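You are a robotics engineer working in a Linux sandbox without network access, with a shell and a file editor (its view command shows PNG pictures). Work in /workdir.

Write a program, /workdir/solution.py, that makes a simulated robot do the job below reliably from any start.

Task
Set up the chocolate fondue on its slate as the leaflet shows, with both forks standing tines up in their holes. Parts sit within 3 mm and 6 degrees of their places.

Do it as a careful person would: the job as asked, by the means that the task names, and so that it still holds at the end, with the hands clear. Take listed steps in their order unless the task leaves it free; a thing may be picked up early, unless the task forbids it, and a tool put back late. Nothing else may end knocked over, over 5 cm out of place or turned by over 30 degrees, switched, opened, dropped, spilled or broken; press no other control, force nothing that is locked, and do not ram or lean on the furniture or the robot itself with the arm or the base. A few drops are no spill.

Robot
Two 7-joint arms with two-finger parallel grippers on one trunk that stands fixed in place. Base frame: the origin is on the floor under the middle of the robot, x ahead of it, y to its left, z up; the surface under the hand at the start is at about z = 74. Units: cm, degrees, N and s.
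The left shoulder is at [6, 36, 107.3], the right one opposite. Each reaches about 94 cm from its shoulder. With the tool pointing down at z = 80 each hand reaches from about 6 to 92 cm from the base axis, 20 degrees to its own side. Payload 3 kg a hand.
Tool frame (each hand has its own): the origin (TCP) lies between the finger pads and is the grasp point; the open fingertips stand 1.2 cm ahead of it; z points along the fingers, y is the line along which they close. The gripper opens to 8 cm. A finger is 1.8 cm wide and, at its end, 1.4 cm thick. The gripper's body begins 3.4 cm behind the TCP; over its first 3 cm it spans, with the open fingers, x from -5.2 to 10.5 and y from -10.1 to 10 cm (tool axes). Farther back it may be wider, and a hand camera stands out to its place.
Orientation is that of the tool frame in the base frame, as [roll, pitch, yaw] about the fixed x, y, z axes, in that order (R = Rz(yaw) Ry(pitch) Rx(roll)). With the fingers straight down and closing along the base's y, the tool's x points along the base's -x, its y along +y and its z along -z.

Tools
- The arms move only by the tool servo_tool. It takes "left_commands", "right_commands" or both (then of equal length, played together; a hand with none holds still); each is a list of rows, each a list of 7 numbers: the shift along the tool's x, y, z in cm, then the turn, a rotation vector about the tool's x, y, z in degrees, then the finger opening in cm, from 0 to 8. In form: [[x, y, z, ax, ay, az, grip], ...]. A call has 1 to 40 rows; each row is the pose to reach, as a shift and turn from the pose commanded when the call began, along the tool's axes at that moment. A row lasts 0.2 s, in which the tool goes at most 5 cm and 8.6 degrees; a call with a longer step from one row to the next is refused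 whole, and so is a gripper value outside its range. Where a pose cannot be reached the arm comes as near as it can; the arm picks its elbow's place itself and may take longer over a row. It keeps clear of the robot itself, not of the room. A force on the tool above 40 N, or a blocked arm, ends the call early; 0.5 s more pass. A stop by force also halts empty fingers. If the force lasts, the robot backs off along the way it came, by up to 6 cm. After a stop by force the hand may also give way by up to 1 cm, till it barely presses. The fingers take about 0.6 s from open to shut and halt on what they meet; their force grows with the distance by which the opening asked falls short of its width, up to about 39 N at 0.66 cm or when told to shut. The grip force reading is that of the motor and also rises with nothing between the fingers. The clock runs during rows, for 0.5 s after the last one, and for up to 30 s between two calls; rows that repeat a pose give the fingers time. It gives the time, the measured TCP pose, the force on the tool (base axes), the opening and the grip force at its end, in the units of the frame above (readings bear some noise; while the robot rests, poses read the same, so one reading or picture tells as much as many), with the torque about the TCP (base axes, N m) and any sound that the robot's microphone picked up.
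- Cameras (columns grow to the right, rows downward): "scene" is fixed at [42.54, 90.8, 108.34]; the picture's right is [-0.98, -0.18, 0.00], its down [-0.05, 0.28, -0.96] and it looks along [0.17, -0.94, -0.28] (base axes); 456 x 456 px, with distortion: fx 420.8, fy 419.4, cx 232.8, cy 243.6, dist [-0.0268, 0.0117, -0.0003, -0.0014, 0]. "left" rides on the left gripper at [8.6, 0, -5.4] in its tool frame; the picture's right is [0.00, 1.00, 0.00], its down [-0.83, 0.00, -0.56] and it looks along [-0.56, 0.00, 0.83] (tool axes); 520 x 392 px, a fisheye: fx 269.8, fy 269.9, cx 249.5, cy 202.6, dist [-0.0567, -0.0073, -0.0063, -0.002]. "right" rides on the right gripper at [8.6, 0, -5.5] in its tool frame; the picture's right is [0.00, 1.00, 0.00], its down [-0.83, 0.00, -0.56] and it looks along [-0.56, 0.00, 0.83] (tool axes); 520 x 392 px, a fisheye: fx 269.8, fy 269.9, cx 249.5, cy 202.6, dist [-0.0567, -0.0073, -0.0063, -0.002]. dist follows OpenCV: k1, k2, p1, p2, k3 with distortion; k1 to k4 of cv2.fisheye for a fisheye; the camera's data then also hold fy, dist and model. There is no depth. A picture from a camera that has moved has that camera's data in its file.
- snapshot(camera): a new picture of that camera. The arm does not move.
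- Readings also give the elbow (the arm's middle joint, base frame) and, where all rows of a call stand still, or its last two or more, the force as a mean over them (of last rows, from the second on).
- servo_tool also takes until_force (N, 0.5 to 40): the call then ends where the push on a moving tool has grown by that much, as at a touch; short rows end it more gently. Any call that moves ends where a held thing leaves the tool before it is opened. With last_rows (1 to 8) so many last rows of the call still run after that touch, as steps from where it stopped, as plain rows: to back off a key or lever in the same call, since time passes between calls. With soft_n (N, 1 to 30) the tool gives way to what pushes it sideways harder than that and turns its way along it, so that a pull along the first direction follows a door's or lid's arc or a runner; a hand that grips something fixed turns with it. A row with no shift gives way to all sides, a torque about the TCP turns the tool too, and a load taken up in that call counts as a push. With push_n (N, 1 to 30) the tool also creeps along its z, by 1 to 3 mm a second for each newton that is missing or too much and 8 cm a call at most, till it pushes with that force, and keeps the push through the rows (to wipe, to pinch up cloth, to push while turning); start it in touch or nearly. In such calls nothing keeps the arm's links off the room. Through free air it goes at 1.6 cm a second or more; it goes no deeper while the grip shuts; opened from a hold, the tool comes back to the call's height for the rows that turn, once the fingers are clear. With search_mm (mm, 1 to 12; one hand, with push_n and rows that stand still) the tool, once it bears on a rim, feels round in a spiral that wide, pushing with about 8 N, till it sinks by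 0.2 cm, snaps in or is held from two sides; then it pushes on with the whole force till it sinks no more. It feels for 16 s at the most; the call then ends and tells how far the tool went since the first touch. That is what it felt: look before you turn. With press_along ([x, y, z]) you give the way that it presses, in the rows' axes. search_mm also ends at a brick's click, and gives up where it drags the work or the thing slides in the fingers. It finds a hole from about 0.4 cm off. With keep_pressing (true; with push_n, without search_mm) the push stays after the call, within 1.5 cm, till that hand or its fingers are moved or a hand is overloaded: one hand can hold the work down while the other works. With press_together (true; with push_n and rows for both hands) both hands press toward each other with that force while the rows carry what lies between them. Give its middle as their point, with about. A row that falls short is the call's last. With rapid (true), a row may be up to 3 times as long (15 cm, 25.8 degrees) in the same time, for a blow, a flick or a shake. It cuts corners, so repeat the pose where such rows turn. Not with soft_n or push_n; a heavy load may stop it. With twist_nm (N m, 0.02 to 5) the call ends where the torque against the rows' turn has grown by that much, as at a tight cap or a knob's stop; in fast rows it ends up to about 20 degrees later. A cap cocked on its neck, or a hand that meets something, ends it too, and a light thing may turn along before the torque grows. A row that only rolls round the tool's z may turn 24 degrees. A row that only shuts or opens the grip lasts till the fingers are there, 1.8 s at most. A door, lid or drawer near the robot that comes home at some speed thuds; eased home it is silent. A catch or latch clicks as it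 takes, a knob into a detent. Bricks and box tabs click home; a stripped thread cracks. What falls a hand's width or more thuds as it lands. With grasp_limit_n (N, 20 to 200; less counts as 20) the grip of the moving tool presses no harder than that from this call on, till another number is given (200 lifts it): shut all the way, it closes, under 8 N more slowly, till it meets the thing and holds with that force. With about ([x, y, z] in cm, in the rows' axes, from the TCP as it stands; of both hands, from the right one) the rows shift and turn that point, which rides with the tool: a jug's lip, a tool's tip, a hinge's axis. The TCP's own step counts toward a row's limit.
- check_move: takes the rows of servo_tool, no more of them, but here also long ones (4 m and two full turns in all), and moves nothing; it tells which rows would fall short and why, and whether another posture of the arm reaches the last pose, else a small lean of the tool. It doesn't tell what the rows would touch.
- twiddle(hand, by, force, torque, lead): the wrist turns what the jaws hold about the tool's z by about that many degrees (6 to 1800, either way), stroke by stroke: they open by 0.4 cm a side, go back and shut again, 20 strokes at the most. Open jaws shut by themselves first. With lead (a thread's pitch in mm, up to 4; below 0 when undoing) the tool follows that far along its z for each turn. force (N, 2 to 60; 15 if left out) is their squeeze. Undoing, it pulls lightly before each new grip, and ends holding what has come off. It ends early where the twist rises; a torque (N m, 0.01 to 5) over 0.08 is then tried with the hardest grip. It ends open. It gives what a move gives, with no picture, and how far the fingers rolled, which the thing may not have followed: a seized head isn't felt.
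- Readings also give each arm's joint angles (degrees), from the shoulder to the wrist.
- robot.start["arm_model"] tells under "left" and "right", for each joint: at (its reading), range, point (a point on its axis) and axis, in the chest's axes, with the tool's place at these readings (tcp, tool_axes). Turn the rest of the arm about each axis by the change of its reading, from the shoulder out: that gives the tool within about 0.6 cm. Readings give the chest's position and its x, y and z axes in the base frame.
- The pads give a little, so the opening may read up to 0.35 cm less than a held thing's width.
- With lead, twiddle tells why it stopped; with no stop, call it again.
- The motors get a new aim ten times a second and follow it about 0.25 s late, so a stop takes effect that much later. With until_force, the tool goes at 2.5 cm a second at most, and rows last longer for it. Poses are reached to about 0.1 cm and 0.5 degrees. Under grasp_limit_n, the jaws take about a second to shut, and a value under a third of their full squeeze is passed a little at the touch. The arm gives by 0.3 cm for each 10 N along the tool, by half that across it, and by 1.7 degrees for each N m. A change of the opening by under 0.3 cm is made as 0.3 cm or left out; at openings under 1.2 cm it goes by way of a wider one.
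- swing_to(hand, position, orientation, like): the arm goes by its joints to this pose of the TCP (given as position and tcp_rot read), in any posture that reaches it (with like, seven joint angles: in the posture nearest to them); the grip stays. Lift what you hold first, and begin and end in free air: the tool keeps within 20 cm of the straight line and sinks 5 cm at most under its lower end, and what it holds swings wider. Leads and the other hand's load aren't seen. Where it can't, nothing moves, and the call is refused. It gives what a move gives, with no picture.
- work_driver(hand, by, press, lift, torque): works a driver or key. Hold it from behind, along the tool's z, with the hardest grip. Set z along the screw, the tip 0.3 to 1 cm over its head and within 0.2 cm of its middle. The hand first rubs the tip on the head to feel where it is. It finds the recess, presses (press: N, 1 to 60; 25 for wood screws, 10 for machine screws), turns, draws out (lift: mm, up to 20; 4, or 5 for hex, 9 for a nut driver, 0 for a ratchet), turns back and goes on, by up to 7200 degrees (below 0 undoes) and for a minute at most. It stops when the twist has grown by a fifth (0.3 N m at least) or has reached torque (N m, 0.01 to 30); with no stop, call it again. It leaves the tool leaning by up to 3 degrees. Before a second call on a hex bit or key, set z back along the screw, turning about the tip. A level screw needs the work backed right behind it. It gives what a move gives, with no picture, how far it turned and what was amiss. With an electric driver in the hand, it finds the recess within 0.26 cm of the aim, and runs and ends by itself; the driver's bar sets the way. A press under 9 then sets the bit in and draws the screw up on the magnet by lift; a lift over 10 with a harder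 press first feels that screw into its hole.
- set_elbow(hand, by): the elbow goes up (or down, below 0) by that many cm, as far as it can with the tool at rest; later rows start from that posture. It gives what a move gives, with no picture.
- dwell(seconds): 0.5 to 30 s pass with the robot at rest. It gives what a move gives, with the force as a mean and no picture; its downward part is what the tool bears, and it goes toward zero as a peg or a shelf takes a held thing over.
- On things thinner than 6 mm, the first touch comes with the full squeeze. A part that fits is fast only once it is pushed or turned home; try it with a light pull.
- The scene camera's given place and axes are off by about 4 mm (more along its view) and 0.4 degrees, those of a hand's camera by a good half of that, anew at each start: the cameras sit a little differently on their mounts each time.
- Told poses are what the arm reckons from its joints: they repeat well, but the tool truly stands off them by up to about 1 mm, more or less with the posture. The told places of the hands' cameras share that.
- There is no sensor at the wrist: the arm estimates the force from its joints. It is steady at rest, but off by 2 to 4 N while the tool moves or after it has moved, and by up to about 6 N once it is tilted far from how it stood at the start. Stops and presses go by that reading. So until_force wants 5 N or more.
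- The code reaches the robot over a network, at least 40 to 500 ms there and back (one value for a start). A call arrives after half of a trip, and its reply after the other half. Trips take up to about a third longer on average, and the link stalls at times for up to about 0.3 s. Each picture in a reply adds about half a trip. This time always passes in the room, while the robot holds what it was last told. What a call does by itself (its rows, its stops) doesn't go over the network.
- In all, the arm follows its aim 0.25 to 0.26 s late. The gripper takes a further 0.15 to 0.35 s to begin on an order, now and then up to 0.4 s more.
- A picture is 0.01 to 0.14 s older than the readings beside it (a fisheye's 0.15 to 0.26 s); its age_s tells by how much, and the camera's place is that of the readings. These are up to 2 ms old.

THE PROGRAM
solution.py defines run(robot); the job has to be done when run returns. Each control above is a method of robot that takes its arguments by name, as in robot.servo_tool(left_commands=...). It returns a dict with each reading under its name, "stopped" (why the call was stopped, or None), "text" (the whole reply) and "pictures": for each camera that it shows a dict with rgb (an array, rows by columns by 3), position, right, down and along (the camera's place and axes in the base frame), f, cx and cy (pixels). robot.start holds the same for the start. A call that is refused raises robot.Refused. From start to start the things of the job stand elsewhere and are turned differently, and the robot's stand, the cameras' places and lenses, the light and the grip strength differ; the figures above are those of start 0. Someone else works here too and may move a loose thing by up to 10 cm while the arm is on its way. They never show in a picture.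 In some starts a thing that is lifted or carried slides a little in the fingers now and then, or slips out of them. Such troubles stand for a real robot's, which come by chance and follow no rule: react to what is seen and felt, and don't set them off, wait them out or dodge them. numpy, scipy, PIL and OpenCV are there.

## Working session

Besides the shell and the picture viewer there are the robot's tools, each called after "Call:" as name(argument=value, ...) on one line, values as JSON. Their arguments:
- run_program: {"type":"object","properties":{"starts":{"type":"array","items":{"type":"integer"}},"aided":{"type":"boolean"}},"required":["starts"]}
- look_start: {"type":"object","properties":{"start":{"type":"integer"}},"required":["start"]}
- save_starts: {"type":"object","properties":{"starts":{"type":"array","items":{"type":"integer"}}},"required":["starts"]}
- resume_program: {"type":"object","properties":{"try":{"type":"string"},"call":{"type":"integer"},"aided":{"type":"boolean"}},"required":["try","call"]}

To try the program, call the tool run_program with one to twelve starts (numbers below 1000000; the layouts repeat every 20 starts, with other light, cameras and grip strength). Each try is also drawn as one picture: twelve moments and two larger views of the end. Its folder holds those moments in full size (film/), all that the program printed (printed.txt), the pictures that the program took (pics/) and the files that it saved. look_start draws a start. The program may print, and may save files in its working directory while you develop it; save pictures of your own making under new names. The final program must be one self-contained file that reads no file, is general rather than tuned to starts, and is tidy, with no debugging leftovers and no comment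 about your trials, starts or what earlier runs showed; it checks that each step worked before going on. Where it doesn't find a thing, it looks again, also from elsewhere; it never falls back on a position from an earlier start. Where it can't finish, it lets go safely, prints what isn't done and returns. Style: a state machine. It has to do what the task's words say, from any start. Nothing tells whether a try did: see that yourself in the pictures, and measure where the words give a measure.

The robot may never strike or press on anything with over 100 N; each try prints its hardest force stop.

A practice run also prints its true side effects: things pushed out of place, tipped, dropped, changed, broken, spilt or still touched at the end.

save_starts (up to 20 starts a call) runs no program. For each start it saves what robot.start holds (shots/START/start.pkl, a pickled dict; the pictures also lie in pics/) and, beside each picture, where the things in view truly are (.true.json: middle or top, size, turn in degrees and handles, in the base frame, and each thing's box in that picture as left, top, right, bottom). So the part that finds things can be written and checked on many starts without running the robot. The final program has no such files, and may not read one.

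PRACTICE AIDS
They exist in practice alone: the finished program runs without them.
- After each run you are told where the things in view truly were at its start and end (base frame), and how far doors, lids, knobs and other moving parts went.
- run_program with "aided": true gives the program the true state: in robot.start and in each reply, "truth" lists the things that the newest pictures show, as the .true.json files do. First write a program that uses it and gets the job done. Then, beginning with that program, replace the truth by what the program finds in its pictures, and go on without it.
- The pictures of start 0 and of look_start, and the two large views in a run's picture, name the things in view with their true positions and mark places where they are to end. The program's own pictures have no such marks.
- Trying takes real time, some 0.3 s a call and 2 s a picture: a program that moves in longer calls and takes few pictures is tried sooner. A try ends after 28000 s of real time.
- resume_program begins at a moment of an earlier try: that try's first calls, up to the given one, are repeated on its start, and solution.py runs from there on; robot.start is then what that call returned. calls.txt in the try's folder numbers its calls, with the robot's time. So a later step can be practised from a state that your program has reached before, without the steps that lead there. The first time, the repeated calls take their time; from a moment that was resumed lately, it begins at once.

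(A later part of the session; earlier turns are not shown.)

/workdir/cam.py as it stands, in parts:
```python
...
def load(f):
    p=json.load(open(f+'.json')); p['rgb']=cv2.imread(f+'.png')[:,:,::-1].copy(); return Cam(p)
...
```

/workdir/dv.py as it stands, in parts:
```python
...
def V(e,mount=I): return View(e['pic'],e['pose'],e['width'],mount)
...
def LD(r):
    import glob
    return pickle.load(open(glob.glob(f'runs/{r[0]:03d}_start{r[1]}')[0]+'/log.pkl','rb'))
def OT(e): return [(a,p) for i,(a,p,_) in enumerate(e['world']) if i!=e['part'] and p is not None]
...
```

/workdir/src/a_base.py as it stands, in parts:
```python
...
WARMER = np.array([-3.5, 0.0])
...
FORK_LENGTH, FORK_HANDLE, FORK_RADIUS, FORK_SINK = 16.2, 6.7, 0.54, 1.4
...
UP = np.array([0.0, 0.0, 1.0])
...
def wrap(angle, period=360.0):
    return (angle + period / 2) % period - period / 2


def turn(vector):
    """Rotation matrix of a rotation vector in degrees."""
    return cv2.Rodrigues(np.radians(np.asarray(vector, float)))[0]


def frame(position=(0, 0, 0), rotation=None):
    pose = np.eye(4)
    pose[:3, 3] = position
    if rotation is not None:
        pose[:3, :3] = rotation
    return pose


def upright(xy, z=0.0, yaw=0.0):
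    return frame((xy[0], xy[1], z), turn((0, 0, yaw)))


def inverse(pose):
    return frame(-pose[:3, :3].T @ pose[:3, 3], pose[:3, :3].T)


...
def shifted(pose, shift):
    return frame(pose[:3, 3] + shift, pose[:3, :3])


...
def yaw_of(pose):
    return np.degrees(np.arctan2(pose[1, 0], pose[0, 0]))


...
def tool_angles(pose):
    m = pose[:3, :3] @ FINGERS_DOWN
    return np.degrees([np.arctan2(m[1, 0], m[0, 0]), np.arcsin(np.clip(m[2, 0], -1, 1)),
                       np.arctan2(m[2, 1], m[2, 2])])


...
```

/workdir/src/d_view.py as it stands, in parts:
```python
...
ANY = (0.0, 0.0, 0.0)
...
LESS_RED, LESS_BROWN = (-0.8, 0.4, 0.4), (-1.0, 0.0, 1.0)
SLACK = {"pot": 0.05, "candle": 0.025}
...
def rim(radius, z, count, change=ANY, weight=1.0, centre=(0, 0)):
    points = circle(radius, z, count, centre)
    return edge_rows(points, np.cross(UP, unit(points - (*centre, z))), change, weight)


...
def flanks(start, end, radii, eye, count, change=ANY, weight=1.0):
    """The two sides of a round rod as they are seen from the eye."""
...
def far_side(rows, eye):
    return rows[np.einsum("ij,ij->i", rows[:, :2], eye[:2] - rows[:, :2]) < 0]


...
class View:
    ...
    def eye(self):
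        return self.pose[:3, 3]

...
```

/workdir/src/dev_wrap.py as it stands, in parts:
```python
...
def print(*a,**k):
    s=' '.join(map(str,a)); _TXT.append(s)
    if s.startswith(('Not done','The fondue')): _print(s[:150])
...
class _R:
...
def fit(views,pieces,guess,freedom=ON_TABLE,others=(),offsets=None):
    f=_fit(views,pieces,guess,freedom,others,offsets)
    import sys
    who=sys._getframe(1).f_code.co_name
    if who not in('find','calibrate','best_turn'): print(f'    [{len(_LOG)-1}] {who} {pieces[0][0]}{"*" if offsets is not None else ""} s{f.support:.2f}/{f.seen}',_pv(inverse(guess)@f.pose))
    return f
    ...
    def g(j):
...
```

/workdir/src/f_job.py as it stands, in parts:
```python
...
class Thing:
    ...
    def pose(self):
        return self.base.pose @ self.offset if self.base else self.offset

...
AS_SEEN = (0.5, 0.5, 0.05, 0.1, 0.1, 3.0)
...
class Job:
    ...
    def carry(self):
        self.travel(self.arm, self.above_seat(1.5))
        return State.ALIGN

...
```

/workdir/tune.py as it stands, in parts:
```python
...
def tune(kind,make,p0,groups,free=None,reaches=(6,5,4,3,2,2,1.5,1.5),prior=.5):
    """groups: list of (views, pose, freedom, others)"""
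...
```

View /workdir/tmp/a.png

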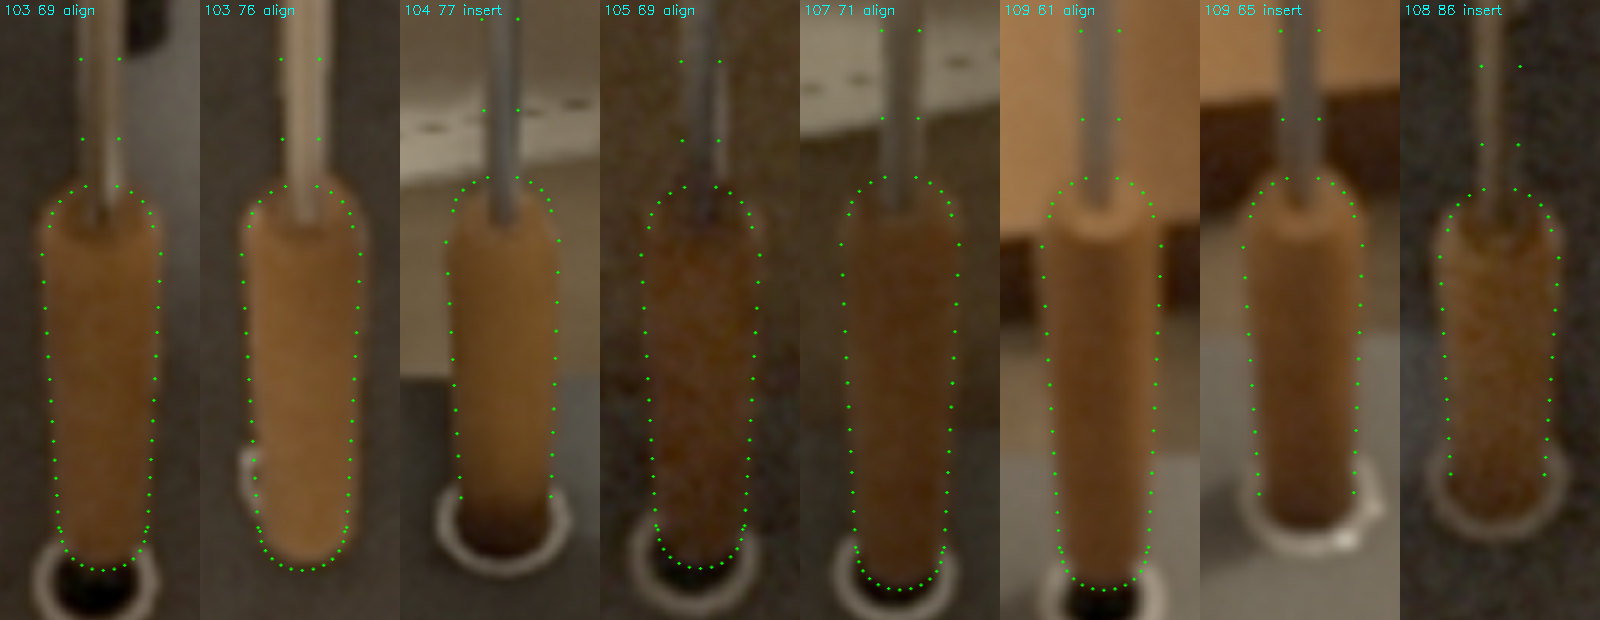

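```bash
cd /workdir && cat > t18.py <<'E'
exec(open('tune.py').read()); exec(open('src/f_job.py').read())
def make(eye,r0,r1,rb,zb,rt,zt,rs):
    rows=np.vstack([flanks((0, 0, 0.5), (0, 0, FORK_HANDLE - 0.4), (r0, r1), eye, 14, LESS_BROWN),
                rim(rb, zb, 24, LESS_BROWN), rim(rt, zt, 20, LESS_BROWN),
                flanks((0, 0, FORK_HANDLE + 1.3), (0, 0, FORK_LENGTH - 3), (rs, rs), eye, 6, ANY, 0.4)])
    top=rows[52:72]; top[np.einsum("ij,ij->i", top[:, :2], eye[:2] - top[:, :2]) > 0,9]=0
    return np.c_[rows,np.ones(len(rows))]
G=[]
for s in (101,103,104,105,106,107,108,109):
    L=LD((8,s)); n=0
    for k,e in enumerate(L):
        if e['tag']=='lift': hold=e['hold']; first=0
        if e['tag']=='align' and e['kind']=='fork' and first<1:
            first+=1; G.append(([V(e,e['mount'])],e['pose']@hold,(.05,.05,0,.3,.3,0),OT(e)))
def overlay(*a,**k): return None
for zb in (0.1,):
  tune('fork',make,dict(r0=.54,r1=.54,rb=.5,zb=zb,rt=.46,zt=6.7,rs=.15),G,reaches=(3,3,2,2,1.5,1.5))
E
python t18.py
```

```text
{'r0': 0.515, 'r1': 0.504, 'rb': 0.491, 'zb': 0.19, 'rt': 0.407, 'zt': 6.955, 'rs': 0.167}
  off [-0.06 -0.04  0.   -0.01 -0.07  0.  ]
  off [ 0.02 -0.01 -0.   -0.04 -0.03  0.  ]
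  off [-0.05 -0.    0.   -0.13 -0.07  0.  ]
  off [-0.19  0.08  0.   -0.01  0.1   0.  ]
  off [-0.29 -0.09  0.   -0.11 -0.07 -0.  ]
  off [-0.04  0.07  0.    0.14  0.02  0.  ]
  off [-0.02  0.03 -0.   -0.01  0.   -0.  ]
  off [ 0.05 -0.01  0.   -0.1  -0.01  0.  ]
  off [-0.01 -0.01  0.   -0.06 -0.02 -0.  ]
  off [ 0.01  0.04  0.   -0.    1.83 -0.  ]
  off [-0.01 -0.03  0.   -0.15 -1.37  0.  ]
  off [-0.01 -0.03 -0.    0.03 -0.   -0.  ]
  off [ 0.   -0.   -0.    0.01 -0.02  0.  ]
  off [ 0.06 -0.03  0.   -0.01 -0.03  0.  ]
  off [ 0.01 -0.07  0.   -0.22  0.   -0.  ]
  off [ 0.05  0.04  0.    0.04  0.02 -0.  ]
```

```bash
cd /workdir && cat > t19.py <<'E'
exec(open('dv.py').read()); exec(open('src/f_job.py').read())
SL=np.array([frame((0,0,-d)) for d in np.arange(-0.5,2.6,0.05)])
D=[]
for s in (101,103,104,105,106,107,108,109):
    L=LD((8,s))
    for k,e in enumerate(L):
        if e['tag']=='lift': hold=e['hold']
        if e['tag'] in('lift','align','insert') and e['kind']=='fork':
            T=e['pose']; F=upright(T[:2,3],T[2,3],tool_angles(T)[0]); D.append((s,k,e['tag'],V(e,e['mount']),F,inverse(F)@T@hold,OT(e)))
_o=outline
def ev(name,r,rb,zb,rt,zt,sl,wt=1.):
    global outline
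    def o(kind,eye):
        if kind!='fork': return _o(kind,eye)
        return np.vstack([flanks((0, 0, 0.5), (0, 0, FORK_HANDLE - 0.4), (r, r), eye, 12, LESS_BROWN),
                rim(rb, zb, 24, LESS_BROWN,wt), far_side(rim(rt, zt, 20, LESS_BROWN,wt), eye),
                flanks((0, 0, FORK_HANDLE + 1.3), (0, 0, FORK_LENGTH - 3), (0.16, 0.16), eye, 6, ANY, 0.4)])
    outline=o; SLACK['fork']=sl; R=[]
    for s,k,tag,v,F,off,oth in D:
        fr=np.array((.08,.1,.03,.7,.4,1)); row=[]
        for slide in (0,1.0):
            of=shifted(off,UP*slide)
            a=fit([v],[('fork',of)],F,fr,oth); b=fit([v],[('fork',of)],F,fr+(0,0,.3,0,0,0),oth,SL)
            row+=[a.support,b.support,(b.pose@of)[2,3]-(F@off)[2,3]]
        R.append(row+[['lift','align','insert'].index(tag)])
    R=np.array(R); print(name)
    for t in range(3):
        Q=R[R[:,-1]==t]; print('  ',t,len(Q),'fast sup %.2f min %.2f'%(Q[:,0].mean(),Q[:,0].min()),'dz mean %.2f sd %.2f max %.2f'%(Q[:,2].mean(),Q[:,2].std(),abs(Q[:,2]).max()),'gain max %.2f'%(Q[:,1]-Q[:,0]).max(),'| slid1: dz sd %.2f max %.2f gain min %.2f mean %.2f'%(Q[:,5].std(),abs(Q[:,5]).max(),(Q[:,4]-Q[:,3]).min(),(Q[:,4]-Q[:,3]).mean()))
ev('old',.54,.52,0,.46,6.7,.012)
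ev('a',.53,.49,.18,.46,6.7,.012)
ev('b',.53,.49,.18,.46,6.8,.03)
ev('c',.53,.49,.18,.43,6.9,.03)
ev('d',.53,.49,.18,.46,6.8,.03,1.5)
ev('e',.53,.49,.12,.46,6.75,.04,1.5)
E
python t19.py
```

```text
old
   0 16 fast sup 0.79 min 0.60 dz mean -0.01 sd 0.10 max 0.25 gain max 0.08 | slid1: dz sd 0.10 max 0.25 gain min 0.07 mean 0.28
   1 39 fast sup 0.79 min 0.60 dz mean 0.18 sd 0.15 max 0.48 gain max 0.07 | slid1: dz sd 0.15 max 0.49 gain min -0.03 mean 0.21
   2 19 fast sup 0.81 min 0.63 dz mean -0.03 sd 0.23 max 0.68 gain max 0.24 | slid1: dz sd 0.27 max 1.01 gain min -0.03 mean 0.23
a
   0 16 fast sup 0.80 min 0.62 dz mean -0.15 sd 0.18 max 0.61 gain max 0.08 | slid1: dz sd 0.18 max 0.58 gain min 0.14 mean 0.28
   1 39 fast sup 0.80 min 0.56 dz mean 0.03 sd 0.17 max 0.50 gain max 0.09 | slid1: dz sd 0.16 max 0.42 gain min 0.01 mean 0.30
   2 19 fast sup 0.80 min 0.65 dz mean -0.07 sd 0.20 max 0.67 gain max 0.24 | slid1: dz sd 0.28 max 1.00 gain min 0.08 mean 0.28
b
   0 16 fast sup 0.85 min 0.69 dz mean -0.19 sd 0.14 max 0.60 gain max 0.03 | slid1: dz sd 0.14 max 0.60 gain min 0.17 mean 0.30
   1 39 fast sup 0.87 min 0.67 dz mean -0.00 sd 0.17 max 0.36 gain max 0.10 | slid1: dz sd 0.16 max 0.38 gain min 0.06 mean 0.30
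   2 19 fast sup 0.89 min 0.70 dz mean -0.12 sd 0.23 max 0.88 gain max 0.23 | slid1: dz sd 0.30 max 1.02 gain min 0.00 mean 0.29
c
   0 16 fast sup 0.84 min 0.64 dz mean -0.14 sd 0.07 max 0.22 gain max 0.13 | slid1: dz sd 0.07 max 0.23 gain min 0.17 mean 0.31
   1 39 fast sup 0.87 min 0.69 dz mean -0.01 sd 0.15 max 0.35 gain max 0.22 | slid1: dz sd 0.15 max 0.35 gain min 0.04 mean 0.30
   2 19 fast sup 0.90 min 0.71 dz mean -0.11 sd 0.24 max 0.90 gain max 0.17 | slid1: dz sd 0.36 max 1.09 gain min 0.03 mean 0.28
d
   0 16 fast sup 0.84 min 0.63 dz mean -0.18 sd 0.11 max 0.44 gain max 0.07 | slid1: dz sd 0.08 max 0.31 gain min 0.18 mean 0.36
   1 39 fast sup 0.87 min 0.67 dz mean -0.00 sd 0.15 max 0.30 gain max 0.16 | slid1: dz sd 0.15 max 0.32 gain min 0.07 mean 0.36
   2 19 fast sup 0.88 min 0.59 dz mean -0.11 sd 0.22 max 0.88 gain max 0.11 | slid1: dz sd 0.23 max 0.88 gain min 0.04 mean 0.33
e
   0 16 fast sup 0.87 min 0.70 dz mean -0.12 sd 0.14 max 0.54 gain max 0.12 | slid1: dz sd 0.09 max 0.28 gain min 0.17 mean 0.37
   1 39 fast sup 0.90 min 0.68 dz mean 0.04 sd 0.15 max 0.33 gain max 0.07 | slid1: dz sd 0.14 max 0.35 gain min 0.08 mean 0.34
   2 19 fast sup 0.93 min 0.78 dz mean -0.08 sd 0.23 max 0.84 gain max 0.15 | slid1: dz sd 0.21 max 0.77 gain min 0.12 mean 0.34
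```

```bash
cd /workdir && for s in 101 103 104 105 106 107 108 109; do echo == $s; grep -h -A1 "\] check" runs/008_start$s/dev.txt | grep -v '^--' | paste - - | sed 's/  */ /g' | cut -c1-170; done | head -80; grep -h -A3 "^align \(ring\|pot\)" runs/008_start10*/dev.txt | grep measure_slate | awk '{print $4}' | tr '\n' ' '
```

```text
== 101
 [15] check candle s1.00/40 [ 0.08 -0.04 -0.02 0.21 -0.31 0. ]	 truth [([64.3, -0.2, 76.3], 128.0, 0, [75.4, 77.2])] [64.35 -0.24 75.4 ]
 [23] check leg s0.76/61 [ 0. -0.01 -0.01 -0.41 -0.21 0. ]	 truth [([60.7, -3.1, 79.0], -51.0, 0, [75.1, 82.9])] [60.77 -3.1 75.1 ]
 [31] check leg s0.99/63 [-0.02 -0.05 0.05 0.31 -0.08 -0. ]	 truth [([68.5, -1.9, 79.0], -126.0, 0, [75.1, 82.9])] [68.7 -2.02 75.1 ]
 [39] check leg s0.92/63 [-0.02 -0.05 0.05 0. 0.09 -0. ]	 truth [([63.6, 4.3, 79.0], 173.0, 0, [75.1, 82.9])] [63.74 4.21 75.1 ]
 [48] check ring s0.81/154 [ 0.05 0.01 -0.03 0.06 -0.08 -0.14]	 truth [([64.3, -0.2, 82.5], -82.0, 0, [82.0, 83.0])] [64.36 -0.22 82. ]
 [57] check pot s0.77/124 [-0.09 0.13 0.02 -0.07 -0.45 0.21]	 truth [([65.4, 2.0, 85.2], 158.0, 0, [82.3, 88.0])] [64.39 -0.26 82.3 ]
 [67] check fork s0.96/44 [-0.03 0.01 0. 0.42 -0.16 -0. ]	 truth [([52.1, 0.9, 82.7], 158.0, 0, [74.6, 90.8])] [52.1 0.85 74.6 ]
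 [74] check fork s0.47/44 [ 0.04 0.02 -0.03 0.4 0.69 0.01]	 truth [] [54.69 7.32 74.6 ]
== 103
 [16] check candle s1.00/40 [ 0.01 -0.05 0.08 -0.03 0.24 -0. ]	 truth [([75.6, -1.9, 76.3], -167.0, 0, [75.4, 77.2])] [75.55 -1.91 75.4 ]
 [26] check leg s0.87/63 [ 0.01 -0.02 0.03 -0.32 -0.14 -0. ]	 truth [([71.8, -4.6, 79.0], -39.0, 0, [75.1, 82.9])] [71.81 -4.69 75.1 ]
 [34] check leg s0.81/63 [ 0.03 0.01 0.04 -0.01 -0.15 -0. ]	 truth [([79.7, -3.8, 79.0], -99.0, 0, [75.1, 82.9])] [79.77 -3.9 75.1 ]
 [42] check leg s0.87/63 [ 0.01 -0.04 0.01 -0.22 0.13 -0. ]	 truth [([75.0, 2.6, 79.0], 6.0, 0, [75.1, 82.9])] [75.08 2.57 75.1 ]
 [51] check ring s0.85/158 [ 0.05 -0.05 -0.02 0.05 -0.09 -0.29]	 truth [([75.6, -2.0, 82.5], -84.0, 0, [82.0, 83.0])] [75.54 -2.01 82. ]
 [65] check pot s0.96/124 [-0.06 -0.13 -0.02 0.6 0.03 0.35]	 truth [([76.7, 0.6, 85.2], 157.0, 0, [82.3, 88.0])] [75.54 -1.95 82.3 ]
 [72] check fork s0.98/44 [ 0.03 0.01 -0.04 0.18 0.45 0. ]	 truth [([63.3, -0.3, 82.7], 156.0, 0, [74.6, 90.8])] [63.36 -0.4 74.6 ]
 [80] check fork s0.87/44 [ 0.02 -0.05 -0.01 -0.54 0.35 0. ]	 truth [([66.1, 6.0, 82.7], 156.0, 0, [74.6, 90.8])] [66.24 5.99 74.6 ]
== 104
 [15] check candle s1.00/40 [-0.05 0.01 0.01 -0.21 -0.33 -0. ]	 truth [([68.7, -0.7, 76.3], 66.0, 0, [75.4, 77.2])] [68.71 -0.74 75.4 ]
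 [29] check leg s0.76/60 [-0.12 0.04 -0. 0.37 0.97 -0. ]	 truth [([71.5, 3.0, 79.0], -130.0, 0, [75.1, 82.9])] [71.45 2.92 75.1 ]
 [39] check leg s0.99/63 [-0. 0.02 0.02 0.06 0.07 -0. ]	 truth [([64.2, -0.2, 79.0], -127.0, 0, [75.1, 82.9])] [64.11 -0.23 75.1 ]
 [53] check leg s0.96/63 [-0.01 -0.07 0.03 -0.08 0.02 -0. ]	 truth [([70.5, -4.9, 79.0], -157.0, 0, [75.1, 82.9])] [70.54 -5.02 75.1 ]
 [62] check ring s0.85/158 [ 0.07 0.01 -0.02 -0.05 -0.39 -0.39]	 truth [([68.8, -0.7, 82.5], -127.0, 0, [82.0, 83.0])] [68.69 -0.76 82. ]
 [71] check pot s0.91/118 [ 0.15 -0.1 -0.02 -0.28 0.29 -1.74]	 truth [([68.5, -3.4, 85.2], -9.0, 0, [82.3, 88.0])] [68.67 -0.77 82.3 ]
 [78] check fork s0.95/44 [ 0.02 -0.01 -0.02 -0.16 0.03 0. ]	 truth [([80.9, 1.4, 82.7], -7.0, 0, [74.6, 90.8])] [80.86 1.35 74.6 ]
 [85] check fork s0.84/44 [ 0.02 -0.01 -0.05 0.32 0.4 0. ]	 truth [([80.0, -5.5, 82.7], 174.0, 0, [74.6, 90.8])] [79.98 -5.7 74.6 ]
== 105
 [15] check candle s1.00/40 [ 0.04 0.1 0.01 0.52 -0.04 -0. ]	 truth [([55.7, 2.6, 76.3], -98.0, 0, [75.4, 77.2])] [55.68 2.49 75.4 ]
 [23] check leg s0.83/64 [ 0.03 -0.01 0.03 -0.08 -0.19 -0. ]	 truth [([58.2, 6.4, 79.0], -48.0, 0, [75.1, 82.9])] [58.21 6.39 75.1 ]
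 [33] check leg s0.79/63 [-0.02 -0.02 0.02 -0.1 -0.07 -0. ]	 truth [([51.0, 2.8, 79.0], 87.0, 0, [75.1, 82.9])] [51.08 2.76 75.1 ]
 [41] check leg s0.93/63 [ 0.06 -0.04 0.04 -0.16 -0.59 -0. ]	 truth [([57.7, -1.6, 79.0], -19.0, 0, [75.1, 82.9])] [57.76 -1.57 75.1 ]
 [55] check ring s0.71/143 [ 0.02 0.05 -0.04 0.16 -0.32 -0.91]	 truth [([55.7, 2.6, 82.5], -123.0, 0, [82.0, 83.0])] [55.71 2.54 82. ]
 [64] check pot s0.80/125 [0.04 0.06 0.06 0.18 0.31 0.19]	 truth [([55.6, -0.1, 85.2], -2.0, 0, [82.3, 88.0])] [55.73 2.5 82.3 ]
 [71] check fork s0.79/44 [ 0.06 -0.02 -0.04 0.14 0.78 -0. ]	 truth [([67.6, 5.4, 82.7], 177.0, 0, [74.6, 90.8])] [67.69 5.34 74.6 ]
 [78] check fork s0.63/44 [ 0.05 0.02 0. 0.02 0.35 -0. ]	 truth [([67.2, -1.6, 82.7], 177.0, 0, [74.6, 90.8])] [67.3 -1.64 74.6 ]
== 106
 [15] check candle s1.00/40 [ 0.02 -0.03 0.03 -0.08 0.04 0. ]	 truth [([62.1, 1.2, 76.3], 16.0, 0, [75.4, 77.2])] [62.2 1.24 75.4 ]
 [23] check leg s0.90/64 [ 0.02 -0.01 0.03 -0.05 0.04 0. ]	 truth [([62.7, 5.8, 79.0], -156.0, 0, [75.1, 82.9])] [62.79 5.81 75.1 ]
 [31] check leg s0.93/63 [-0. -0.01 0.01 0.06 -0.18 -0. ]	 truth [([57.9, -0.5, 79.0], -157.0, 0, [75.1, 82.9])] [57.96 -0.58 75.1 ]
 [39] check leg s0.94/63 [ 0.05 -0.01 0.04 -0.02 -0.15 -0. ]	 truth [([65.8, -1.5, 79.0], -67.0, 0, [75.1, 82.9])] [65.78 -1.5 75.1 ]
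 [48] check ring s0.80/156 [-0.06 0.07 -0.06 -0.2 -0.25 0.37]	 truth [([62.0, 1.3, 82.5], 23.0, 0, [82.0, 83.0])] [62.15 1.26 82. ]
 [57] check pot s0.85/127 [-0.07 0.04 0.01 -0.02 0.38 3.16]	 truth [([63.3, -1.1, 85.2], 27.0, 0, [82.3, 88.0])] [62.2 1.3 82.3]
 [65] check fork s0.89/44 [-0.02 0.02 0.01 0.66 -0.3 -0. ]	 truth [([71.6, 9.1, 82.7], -157.0, 0, [74.6, 90.8])] [71.62 9.06 74.6 ]
 [72] check fork s0.81/44 [ 0.01 0.02 -0.03 0.45 0.17 0. ]	 truth [([74.3, 2.6, 82.7], -157.0, 0, [74.6, 90.8])] [74.39 2.67 74.6 ]
== 107
 [15] check candle s1.00/40 [-0.02 0. 0.02 -0.42 0.08 -0. ]	 truth [([65.5, 2.9, 76.3], 133.0, 0, [75.4, 77.2])] [65.52 2.95 75.4 ]
 [25] check leg s0.90/64 [ 0.01 -0.04 0.02 -0.34 -0.12 -0. ]	 truth [([68.3, 6.6, 79.0], -52.0, 0, [75.1, 82.9])] [68.42 6.61 75.1 ]
 [33] check leg s0.89/63 [ 0.03 -0.03 0.01 -0.21 -0.35 -0. ]	 truth [([60.9, 3.5, 79.0], -38.0, 0, [75.1, 82.9])] [61.05 3.58 75.1 ]
 [41] check leg s0.98/63 [-0.04 -0.01 0.04 0.2 -0.5 -0. ]	 truth [([67.3, -1.3, 79.0], -128.0, 0, [75.1, 82.9])] [67.29 -1.32 75.1 ]
 [50] check ring s0.74/154 [-0. 0.01 -0.06 -0.23 0.05 2.14]	 truth [([65.5, 2.9, 82.5], 112.0, 0, [82.0, 83.0])] [65.62 2.99 82. ]
 [59] check pot s0.89/127 [ 0.17 0.11 -0.03 0.12 0.81 -1.27]	 truth [([65.3, 0.5, 85.2], -8.0, 0, [82.3, 88.0])] [65.61 2.96 82.3 ]
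 [66] check fork s0.98/44 [ 0.01 -0.04 -0.05 0.03 -0.24 0. ]	 truth [([77.7, 4.8, 82.7], -8.0, 0, [74.6, 90.8])] [77.7 4.8 74.6]
 [73] check fork s0.54/44 [-0.06 -0.01 0.02 0.06 -0.66 -0. ]	 truth [] [76.84 -2.12 74.6 ]
== 108
 [21] check candle s1.00/40 [-0.01 -0.04 -0.01 -0. -0.23 -0. ]	 truth [([77.3, 6.3, 76.3], 66.0, 0, [75.4, 77.2])] [77.32 6.47 75.4 ]
 [31] check leg s0.87/64 [ 0.03 0.01 -0.02 0.14 -0.13 -0. ]	 truth [([76.6, 1.8, 79.0], -141.0, 0, [75.1, 82.9])] [76.67 1.89 75.1 ]
 [41] check leg s0.75/51 [ 0.01 -0.01 -0.03 -0.15 0.05 0. ]	 truth [([81.5, 8.1, 79.0], -83.0, 0, [75.1, 82.9])] [81.57 8.24 75.1 ]
 [49] check leg s0.87/63 [ 0.02 -0. 0.03 0.03 0.24 -0. ]	 truth [([73.6, 9.2, 79.0], -173.0, 0, [75.1, 82.9])] [73.64 9.27 75.1 ]
 [64] check ring s0.83/137 [ 0.03 -0. -0.04 -0.04 -0.24 -0.63]	 truth [([77.3, 6.3, 82.5], 82.0, 0, [82.0, 83.0])] [77.32 6.39 82. ]
 [73] check pot s0.93/120 [ 0.03 0.07 0. -0.15 -0.57 0.23]	 truth [([76.3, 8.7, 85.2], -158.0, 0, [82.3, 88.0])] [77.35 6.43 82.3 ]
 [80] check fork s0.81/44 [ 0.01 0.03 -0.02 0.13 0.16 0. ]	 truth [([67.7, -1.4, 82.7], -157.0, 0, [74.6, 90.8])] [67.7 -1.21 74.6 ]
 [87] check fork s0.85/44 [ 0.02 0.01 -0.02 0.14 0.36 -0. ]	 truth [([65.0, 5.1, 82.7], -158.0, 0, [74.6, 90.8])] [65.04 5.23 74.6 ]
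== 109
 [15] check candle s1.00/40 [ 0. 0.01 0.11 -0.3 -0.11 -0. ]	 truth [([63.1, 5.7, 76.3], 19.0, 0, [75.4, 77.2])] [63.03 5.73 75.4 ]
 [23] check leg s0.76/64 [ 0.01 0.04 0.02 -0.27 -0.18 0. ]	 truth [([66.9, 3.3, 79.0], -124.0, 0, [75.1, 82.9])] [66.91 3.26 75.1 ]
 [31] check leg s0.87/63 [ 0.02 0.04 0.05 -0.11 0.05 -0. ]	 truth [([63.2, 10.3, 79.0], -152.0, 0, [75.1, 82.9])] [63.19 10.28 75.1 ]
 [39] check leg s0.95/63 [ 0.02 -0.1 0.04 -0.27 -0.2 -0. ]	 truth [([58.9, 3.6, 79.0], 163.0, 0, [75.1, 82.9])] [58.93 3.45 75.1 ]
 [48] check ring s0.79/146 [-0. -0.02 -0.04 -0.05 0.07 0.2 ]	 truth [([63.0, 5.7, 82.5], 147.0, 0, [82.0, 83.0])] [62.94 5.67 82. ]
 [57] check pot s0.92/125 [-0.07 -0.14 -0.02 -0.5 -0.05 1.23]	 truth [([60.3, 5.8, 85.2], -91.0, 0, [82.3, 88.0])] [62.94 5.75 82.3 ]
 [66] check fork s0.82/44 [ 0.06 -0.01 0.05 -0.43 0.71 -0. ]	 truth [([66.0, -6.2, 82.7], -92.0, 0, [74.6, 90.8])] [65.94 -6.21 74.6 ]
 [76] check fork s0.99/44 [ 0. -0.03 -0. -0.44 0.12 0. ]	 truth [([59.0, -5.9, 82.7], -92.0, 0, [74.6, 90.8])] [58.95 -5.98 74.6 ]
s0.76/97 s0.99/76 s0.98/112 s0.92/65 s0.89/88 s0.99/95 s0.90/76 s0.97/44 s0.98/73 s0.95/47 s0.92/86 s0.99/98 s0.95/81 s0.97/106 s0.99/78 s0.87/102 
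```

```bash
cd /workdir && cat > t20.py <<'E'
exec(open('dv.py').read()); exec(open('src/f_job.py').read())
import sys,glob
def TT(e): t=e['truth']; return (t['things'] if isinstance(t,dict) else t) or []
for d in sorted(sum([glob.glob(f'runs/{a}*') for a in sys.argv[1:]],[])):
    L=pickle.load(open(d+'/log.pkl','rb')); print('==',d)
    for k,e in enumerate(L):
        if e['tag']=='lift': hold=e['hold']
        if e['tag'] in('align','insert','check') and e['kind']=='pot':
            v=V(e,e['mount']); T=e['pose']; R=turn((0,0,tool_angles(T)[0]))
            tp=[t for t in TT(e) if t['name'].endswith('pot')][0]; ts=[t for t in TT(e) if t['name'].endswith('slate')][0]; tr=[t for t in TT(e) if t['name'].endswith('ring')]
            S=upright(ts['centre'][:2],74,ts['yaw']); seat=carry(S,(*WARMER,0)); ax=carry(upright(tp['centre'][:2],0,tp['yaw']),(0,2.6,0))
            P=e['world'][e['part']][1]; Se=e['world'][0][1]
            fs=fit([v],[('slate',I)],Se,AS_SEEN,[(a,p) for a,p,_ in e['world'][1:]]); se=fs.pose@upright(WARMER)
            f=fit([v],[('pot',I)],P,(.2,.2,.2,2,2,3),OT(e)); g=(R.T@f.pose[:3,2])
            print(k,e['tag'],'lean %3d'%tool_angles(T)[1],'true',((ax-seat)@R)[:2],wrap(tp['yaw']-ts['yaw']),'ring',((tr[0]['centre']-seat)@R)[:2] if tr else '','| believed',((P[:3,3]-carry(Se,(*WARMER,0)))@R)[:2],'| fit',((f.pose[:3,3]-se[:3,3])@R)[:2],round(wrap(yaw_of(f.pose)-yaw_of(se)),1),'tilt',np.degrees(g[:2]),tp['tilt'],round(f.support,2))
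E
python t20.py 008
```

```text
== runs/008_start101
54 align lean   0 true [ 0.11 -0.19] 0.0 ring [0.05 0.02] | believed [-0.02 -0.02] | fit [-0.01 -0.13] 1.1 tilt [ 0.29 -0.53] 0 0.74
55 align lean   0 true [ 0.11 -0.19] 0.0 ring [0.05 0.02] | believed [-0.01 -0.06] | fit [-0.03 -0.16] 1.0 tilt [ 0.26 -0.51] 0 0.73
56 insert lean   0 true [ 0.21 -0.17] 0.0 ring [ 0.07 -0.08] | believed [0.05 0.02] | fit [ 0.09 -0.12] 0.8 tilt [-0.18 -0.36] 0 0.75
57 check lean   0 true [ 0.21 -0.17] 0.0 ring [ 0.07 -0.08] | believed [ 0. -0.] | fit [ 0.06 -0.15] 0.2 tilt [ 0.4  -0.16] 0 0.77
== runs/008_start103
62 align lean  14 true [-0.05  0.28] 0.0 ring [0.11 0.07] | believed [ 0.02 -0.01] | fit [0.16 0.09] 0.0 tilt [-0.34 -0.55] 1 0.92
63 align lean  14 true [0.   0.09] 1.0 ring [0.11 0.07] | believed [ 0.09 -0.06] | fit [ 0.17 -0.02] 0.4 tilt [-0.37 -0.27] 0 0.93
64 insert lean  14 true [-0.05  0.22] 1.0 ring [0.02 0.1 ] | believed [-0.02 -0.02] | fit [0.04 0.03] 0.8 tilt [-0.08  0.01] 0 0.95
65 check lean  14 true [-0.05  0.22] 1.0 ring [0.02 0.1 ] | believed [0. 0.] | fit [-0.05  0.15] 0.4 tilt [-0.41  0.36] 0 0.96
== runs/008_start104
68 align lean   0 true [0.08 0.25] 0.0 ring [-0.04  0.07] | believed [-0.09  0.07] | fit [-0.04  0.24] -0.1 tilt [0.67 0.21] 1 0.88
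69 align lean   0 true [-0.07  0.37] -2.0 ring [-0.04  0.07] | believed [-0.03  0.08] | fit [-0.12  0.23] 1.5 tilt [0.75 0.28] 1 0.89
70 insert lean   0 true [0.03 0.18] -2.0 ring [-0.04  0.06] | believed [ 0.02 -0.03] | fit [-0.05  0.1 ] 1.2 tilt [0.24 0.55] 0 0.86
71 check lean   0 true [-0.05  0.23] -2.0 ring [-0.04  0.06] | believed [0. 0.] | fit [-0.04  0.18] -1.7 tilt [-0.42 -0.02] 0 0.91
== runs/008_start105
61 align lean   0 true [0.03 0.02] 0.0 ring [0.09 0.12] | believed [-0.02 -0.01] | fit [-0.12  0.02] -1.4 tilt [0.49 0.47] 0 0.76
62 align lean   0 true [-0.02  0.11] 1.0 ring [0.09 0.12] | believed [-0.11 -0.01] | fit [-0.11  0.06] -1.0 tilt [0.61 0.33] 0 0.74
63 insert lean   0 true [0.08 0.02] 1.0 ring [0.09 0.12] | believed [ 0.07 -0.03] | fit [0.03 0.03] -1.1 tilt [0.35 0.43] 0 0.75
64 check lean   0 true [0.08 0.02] 1.0 ring [0.09 0.12] | believed [0. 0.] | fit [0.03 0.06] 0.2 tilt [ 0.37 -0.18] 0 0.79
== runs/008_start106
54 align lean   0 true [-0.03  0.19] 5.0 ring [-0.05  0.09] | believed [-0.   -0.04] | fit [-0.03  0.17] 3.3 tilt [ 0.41 -0.73] 2 0.81
55 align lean   0 true [0.03 0.06] 5.0 ring [-0.05  0.09] | believed [ 0.04 -0.01] | fit [ 0.01 -0.03] 3.5 tilt [0.4  0.44] 1 0.83
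56 insert lean   0 true [0.07 0.06] 4.0 ring [-0.05  0.09] | believed [-0.05 -0.  ] | fit [ 0.   -0.03] 2.5 tilt [0.14 0.6 ] 0 0.83
57 check lean   0 true [ 0.03 -0.03] 4.0 ring [-0.05  0.09] | believed [0. 0.] | fit [-0.07  0.03] 3.1 tilt [0.41 0.07] 0 0.85
== runs/008_start107
56 align lean   0 true [-0.04 -0.2 ] 1.0 ring [-0.05  0.08] | believed [-0.04 -0.09] | fit [-0.02 -0.17] 0.8 tilt [-0.22 -0.36] 0 0.92
57 align lean   0 true [-0.05 -0.37] 0.0 ring [-0.05  0.08] | believed [-0.02 -0.16] | fit [ 0.01 -0.25] 0.5 tilt [-0.14 -0.58] 0 0.91
58 insert lean   0 true [-0.07 -0.23] 0.0 ring [-0.03 -0.06] | believed [-0.04 -0.08] | fit [-0.01 -0.15] -0.2 tilt [-0.37 -0.91] 0 0.91
59 check lean   0 true [-0.01 -0.15] 0.0 ring [-0.03 -0.06] | believed [ 0. -0.] | fit [-0.03 -0.2 ] -1.3 tilt [-0.68 -0.48] 0 0.89
== runs/008_start108
70 align lean   0 true [0.03 0.02] 0.0 ring [0.03 0.05] | believed [-0.03 -0.  ] | fit [ 0.04 -0.02] -0.5 tilt [-0.36  0.54] 0 0.84
71 align lean   0 true [0.03 0.02] 0.0 ring [0.03 0.05] | believed [-0.03  0.02] | fit [ 0.05 -0.03] -0.6 tilt [-0.36  0.31] 0 0.86
72 insert lean   0 true [0.03 0.02] 0.0 ring [0.03 0.05] | believed [0.05 0.04] | fit [0.11 0.  ] -0.2 tilt [-0.55 -0.03] 0 0.85
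73 check lean   0 true [0.03 0.02] 0.0 ring [0.03 0.05] | believed [-0.  0.] | fit [ 0.07 -0.03] 0.2 tilt [0.14 0.58] 0 0.95
== runs/008_start109
54 align lean   0 true [-0.24  0.02] 0.0 ring [-0.06 -0.08] | believed [-0.07  0.03] | fit [-0.13  0.13] 0.6 tilt [-0.27 -0.2 ] 0 0.88
55 align lean   0 true [-0.11  0.07] 0.0 ring [-0.06 -0.08] | believed [-0.04  0.02] | fit [-0.07  0.13] 0.5 tilt [-0.21 -0.2 ] 0 0.89
56 insert lean   0 true [-0.08  0.11] 1.0 ring [-0.06 -0.08] | believed [0.01 0.03] | fit [-0.    0.13] 1.0 tilt [0.03 0.37] 1 0.89
57 check lean   0 true [-0.13  0.02] 1.0 ring [-0.06 -0.08] | believed [ 0. -0.] | fit [-0.09  0.13] 1.2 tilt [ 0.46 -0.21] 0 0.92
```

```bash
cd /workdir && cat > t21.py <<'E'
exec(open('dv.py').read()); exec(open('src/f_job.py').read())
import sys,glob
def TT(e): t=e['truth']; return (t['things'] if isinstance(t,dict) else t) or []
for d in sorted(sum([glob.glob(f'runs/{a}*') for a in sys.argv[1:]],[])):
    L=pickle.load(open(d+'/log.pkl','rb')); print('==',d)
    for k,e in enumerate(L):
        if e['tag']=='lift': hold=e['hold']
        if e['kind']=='pot' and (e['tag'] in('lift','align','insert') or L[k+1]['tag']=='lift'):
            v=V(e,e['mount']); T=e['pose']; R=turn((0,0,tool_angles(T)[0]))
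            tp=[t for t in TT(e) if t['name'].endswith('pot')][0]
            ax=carry(upright(tp['centre'][:2],tp['centre'][2]-2.85,tp['yaw']),(0,2.6,0))
            P=e['world'][e['part']][1]
            f=fit([v],[('pot',I)],P,(.3,.3,.2,2,2,3),OT(e)); g=(R.T@f.pose[:3,2])
            f2=fit([v],[('pot',I)],P,(.3,.3,.03,.5,.5,3),OT(e))
            print(k,e['tag'][:6].ljust(6),'w',e['width'],'true',((ax-T[:3,3])@R),tp['tilt'],'| believed',((P[:3,3]-T[:3,3])@R),'| fit',((f.pose[:3,3]-T[:3,3])@R),'tilt',np.degrees(g[:2]),round(f.support,2),'| fit2',((f2.pose[:3,3]-T[:3,3])@R)[:2],'yaw err %.1f %.1f'%(wrap(yaw_of(P)-tp['yaw']),wrap(yaw_of(f2.pose)-tp['yaw'])))
E
python t21.py 008
```

```text
== runs/008_start101
52 approa w 2.99 true [ 0.03  4.84 -4.93] 0 | believed [ 0.07  4.88 -4.98] | fit [ 0.06  4.87 -4.93] tilt [-0.04 -0.27] 0.78 | fit2 [0.09 4.88] yaw err -0.1 0.9
53 lift   w 0.39 true [-0.1   4.61 -5.01] 1 | believed [ 0.02  4.78 -4.93] | fit [-0.04  4.63 -4.91] tilt [-0.26  0.24] 0.84 | fit2 [-0.03  4.64] yaw err -0.5 0.7
54 align  w 0.39 true [-0.08  4.64 -4.93] 0 | believed [-0.05  4.77 -4.92] | fit [-0.09  4.64 -4.91] tilt [ 0.31 -0.38] 0.75 | fit2 [-0.07  4.63] yaw err 0.2 1.0
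55 align  w 0.39 true [-0.08  4.67 -4.86] 0 | believed [-0.06  4.77 -4.93] | fit [-0.05  4.63 -4.9 ] tilt [ 0.27 -0.47] 0.73 | fit2 [-0.02  4.64] yaw err 0.2 0.9
56 insert w 0.39 true [-0.05  4.63 -4.88] 0 | believed [-0.03  4.77 -4.93] | fit [-0.07  4.58 -4.89] tilt [-0.08 -0.15] 0.78 | fit2 [-0.03  4.63] yaw err 0.2 0.8
== runs/008_start103
60 approa w 2.98 true [ 0.16 -4.85 -5.  ] 0 | believed [ 0.07 -4.85 -5.05] | fit [ 0.02 -4.59 -4.89] tilt [-0.19 -0.78] 0.81 | fit2 [ 0.18 -4.94] yaw err -0.7 -0.4
61 lift   w 0.38 true [-0.18 -4.59 -5.26] 2 | believed [-0.   -4.76 -5.28] | fit [-0.03 -4.54 -5.24] tilt [-0.13 -1.42] 0.9 | fit2 [ 0.08 -4.68] yaw err -0.5 -0.0
62 align  w 0.38 true [-0.11 -4.58 -5.21] 1 | believed [ 0.02 -4.79 -5.22] | fit [ 0.07 -4.67 -5.23] tilt [-0.27 -0.5 ] 0.92 | fit2 [ 0.03 -4.66] yaw err -0.2 0.1
63 align  w 0.38 true [-0.09 -4.68 -5.15] 0 | believed [-0.   -4.77 -5.22] | fit [ 0.06 -4.67 -5.19] tilt [-0.32 -0.2 ] 0.94 | fit2 [ 0.1  -4.75] yaw err -0.8 -0.6
64 insert w 0.38 true [-0.03 -4.61 -5.09] 0 | believed [ 0.   -4.77 -5.22] | fit [ 0.11 -4.72 -5.14] tilt [-0.13 -0.  ] 0.96 | fit2 [ 0.22 -4.87] yaw err -0.8 -0.8
== runs/008_start104
66 approa w 3.0 true [-0.   -4.77 -4.82] 0 | believed [-0.05 -4.77 -4.87] | fit [-0.03 -4.77 -4.87] tilt [-0.19  0.18] 0.83 | fit2 [-0.04 -4.76] yaw err 0.4 -0.1
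67 lift   w 0.39 true [ 0.07 -4.61 -4.94] 1 | believed [ 0.01 -4.77 -4.95] | fit [-0.02 -4.51 -4.98] tilt [-0.13 -0.46] 0.87 | fit2 [-0.05 -4.48] yaw err -0.2 -0.1
68 align  w 0.39 true [ 0.13 -4.66 -5.01] 1 | believed [ 0.08 -4.79 -5.1 ] | fit [ 0.13 -4.59 -4.99] tilt [0.65 0.12] 0.88 | fit2 [ 0.28 -4.77] yaw err 0.4 0.7
69 align  w 0.39 true [ 0.06 -4.53 -4.9 ] 1 | believed [ 0.22 -4.76 -5.1 ] | fit [ 0.11 -4.59 -5.  ] tilt [0.82 0.16] 0.89 | fit2 [ 0.27 -4.76] yaw err 2.6 2.9
70 insert w 0.39 true [ 0.15 -4.65 -4.93] 0 | believed [ 0.26 -4.79 -5.07] | fit [ 0.15 -4.64 -5.01] tilt [0.3  0.48] 0.88 | fit2 [ 0.26 -4.73] yaw err 2.1 2.4
== runs/008_start105
59 approa w 2.97 true [-0.04 -4.85 -4.91] 0 | believed [-0.02 -4.78 -4.96] | fit [ 0.   -4.77 -4.98] tilt [0.03 0.1 ] 0.9 | fit2 [-0.01 -4.76] yaw err -0.3 -0.4
60 lift   w 0.62 true [ 0.12 -4.71 -4.93] 0 | believed [-0.03 -4.77 -4.93] | fit [ 0.12 -4.64 -4.93] tilt [ 0.15 -0.12] 0.87 | fit2 [ 0.13 -4.63] yaw err -1.5 -1.0
61 align  w 0.62 true [ 0.08 -4.75 -4.85] 0 | believed [ 0.09 -4.76 -4.9 ] | fit [-0.01 -4.63 -4.82] tilt [0.57 0.21] 0.77 | fit2 [ 0.1  -4.76] yaw err -0.4 -1.1
62 align  w 0.62 true [ 0.02 -4.67 -4.91] 0 | believed [ 0.05 -4.77 -4.91] | fit [-0.   -4.64 -4.89] tilt [0.68 0.17] 0.74 | fit2 [ 0.05 -4.67] yaw err -1.2 -1.9
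63 insert w 0.62 true [-0.02 -4.75 -4.85] 0 | believed [ 0.05 -4.76 -4.91] | fit [ 0.02 -4.68 -4.91] tilt [0.43 0.39] 0.76 | fit2 [ 0.06 -4.68] yaw err -1.2 -1.8
== runs/008_start106
52 approa w 3.0 true [ 0.04 -4.91 -4.86] 0 | believed [-0.02 -4.78 -4.91] | fit [-0.04 -4.74 -4.91] tilt [ 0.21 -0.05] 0.93 | fit2 [-0.03 -4.74] yaw err -0.6 -0.4
53 lift   w 0.6 true [ 0.09 -4.57 -6.48] 2 | believed [ 0.03 -4.77 -4.98] | fit [ 0.   -4.83 -4.95] tilt [-0.32  0.47] 0.13 | fit2 [ 0.05 -4.77] yaw err -1.5 1.1
54 align  w 0.55 true [ 0.03 -4.61 -6.68] 2 | believed [ 0.15 -4.81 -6.52] | fit [ 0.12 -4.63 -6.68] tilt [ 0.41 -0.82] 0.81 | fit2 [-0.03 -4.42] yaw err -4.8 -2.9
55 align  w 0.55 true [ 0.02 -4.68 -6.46] 1 | believed [ 0.14 -4.76 -6.54] | fit [ 0.12 -4.77 -6.53] tilt [0.42 0.44] 0.83 | fit2 [ 0.16 -4.77] yaw err -4.6 -1.4
56 insert w 0.55 true [ 0.13 -4.7  -6.44] 0 | believed [ 0.13 -4.77 -6.54] | fit [ 0.18 -4.76 -6.5 ] tilt [0.11 0.58] 0.84 | fit2 [ 0.21 -4.78] yaw err -4.5 -1.3
== runs/008_start107
54 approa w 2.96 true [-0.06  4.66 -4.89] 0 | believed [ 0.    4.74 -4.94] | fit [-0.01  4.75 -4.94] tilt [ 0.   -0.25] 0.85 | fit2 [-0.01  4.75] yaw err 0.1 0.4
55 lift   w 0.41 true [-0.07  4.57 -4.98] 1 | believed [-0.07  4.77 -4.91] | fit [-0.06  4.57 -4.92] tilt [0.05 0.61] 0.95 | fit2 [-0.06  4.57] yaw err 0.4 0.0
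56 align  w 0.41 true [ 0.    4.67 -4.82] 0 | believed [-0.04  4.72 -4.92] | fit [-0.03  4.64 -4.89] tilt [-0.23 -0.31] 0.92 | fit2 [-0.03  4.65] yaw err -0.3 0.0
57 align  w 0.41 true [-0.06  4.6  -4.86] 0 | believed [-0.08  4.76 -4.9 ] | fit [-0.06  4.66 -4.9 ] tilt [-0.17 -0.49] 0.92 | fit2 [-0.08  4.64] yaw err 0.8 0.4
58 insert w 0.41 true [-0.06  4.66 -4.84] 0 | believed [-0.07  4.77 -4.89] | fit [-0.04  4.71 -4.86] tilt [-0.41 -0.87] 0.91 | fit2 [-0.03  4.71] yaw err 0.3 -0.2
== runs/008_start108
68 approa w 3.04 true [-0.05  4.7  -4.71] 0 | believed [ 0.01  4.78 -4.76] | fit [-0.02  4.79 -4.73] tilt [-0.45 -0.18] 0.86 | fit2 [-0.04  4.8 ] yaw err 0.2 -0.0
69 lift   w 0.64 true [-0.03  4.59 -4.96] 1 | believed [-0.02  4.76 -4.96] | fit [ 0.01  4.65 -4.99] tilt [-0.33  0.29] 0.88 | fit2 [-0.04  4.61] yaw err -0.8 -0.6
70 align  w 0.64 true [ 0.05  4.63 -4.83] 0 | believed [-0.08  4.72 -4.95] | fit [ 0.01  4.69 -4.89] tilt [-0.41  0.52] 0.83 | fit2 [-0.    4.77] yaw err -0.0 -0.0
71 align  w 0.64 true [ 0.06  4.66 -4.83] 0 | believed [-0.07  4.76 -4.93] | fit [ 0.02  4.73 -4.9 ] tilt [-0.44  0.32] 0.86 | fit2 [-0.02  4.75] yaw err -0.1 -0.3
72 insert w 0.64 true [ 0.    4.63 -4.85] 0 | believed [-0.05  4.78 -4.91] | fit [ 0.03  4.72 -4.9 ] tilt [-0.62  0.  ] 0.85 | fit2 [-0.01  4.72] yaw err 0.3 0.1
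== runs/008_start109
52 approa w 2.99 true [-0.03 -4.87 -4.89] 0 | believed [ 0.02 -4.84 -4.94] | fit [-0.01 -4.82 -4.92] tilt [-0.06  0.28] 0.93 | fit2 [-0.01 -4.81] yaw err 0.1 0.0
53 lift   w 0.62 true [ 0.05 -4.66 -4.93] 1 | believed [-0.02 -4.76 -4.94] | fit [ 0.04 -4.52 -4.94] tilt [ 0.31 -0.31] 0.94 | fit2 [ 0.07 -4.51] yaw err -0.9 0.6
54 align  w 0.62 true [-0.03 -4.72 -4.82] 0 | believed [ 0.03 -4.73 -4.93] | fit [-0.02 -4.61 -4.9 ] tilt [-0.24 -0.23] 0.88 | fit2 [-0.   -4.64] yaw err -0.8 0.0
55 align  w 0.62 true [ 0.03 -4.7  -4.94] 0 | believed [ 0.01 -4.74 -4.94] | fit [-0.05 -4.61 -4.94] tilt [-0.18 -0.23] 0.9 | fit2 [-0.05 -4.61] yaw err -0.7 0.0
56 insert w 0.62 true [-0.02 -4.7  -4.82] 1 | believed [-0.02 -4.77 -4.92] | fit [-0.04 -4.66 -4.86] tilt [0.05 0.31] 0.88 | fit2 [-0.03 -4.7 ] yaw err -1.2 -0.6
```

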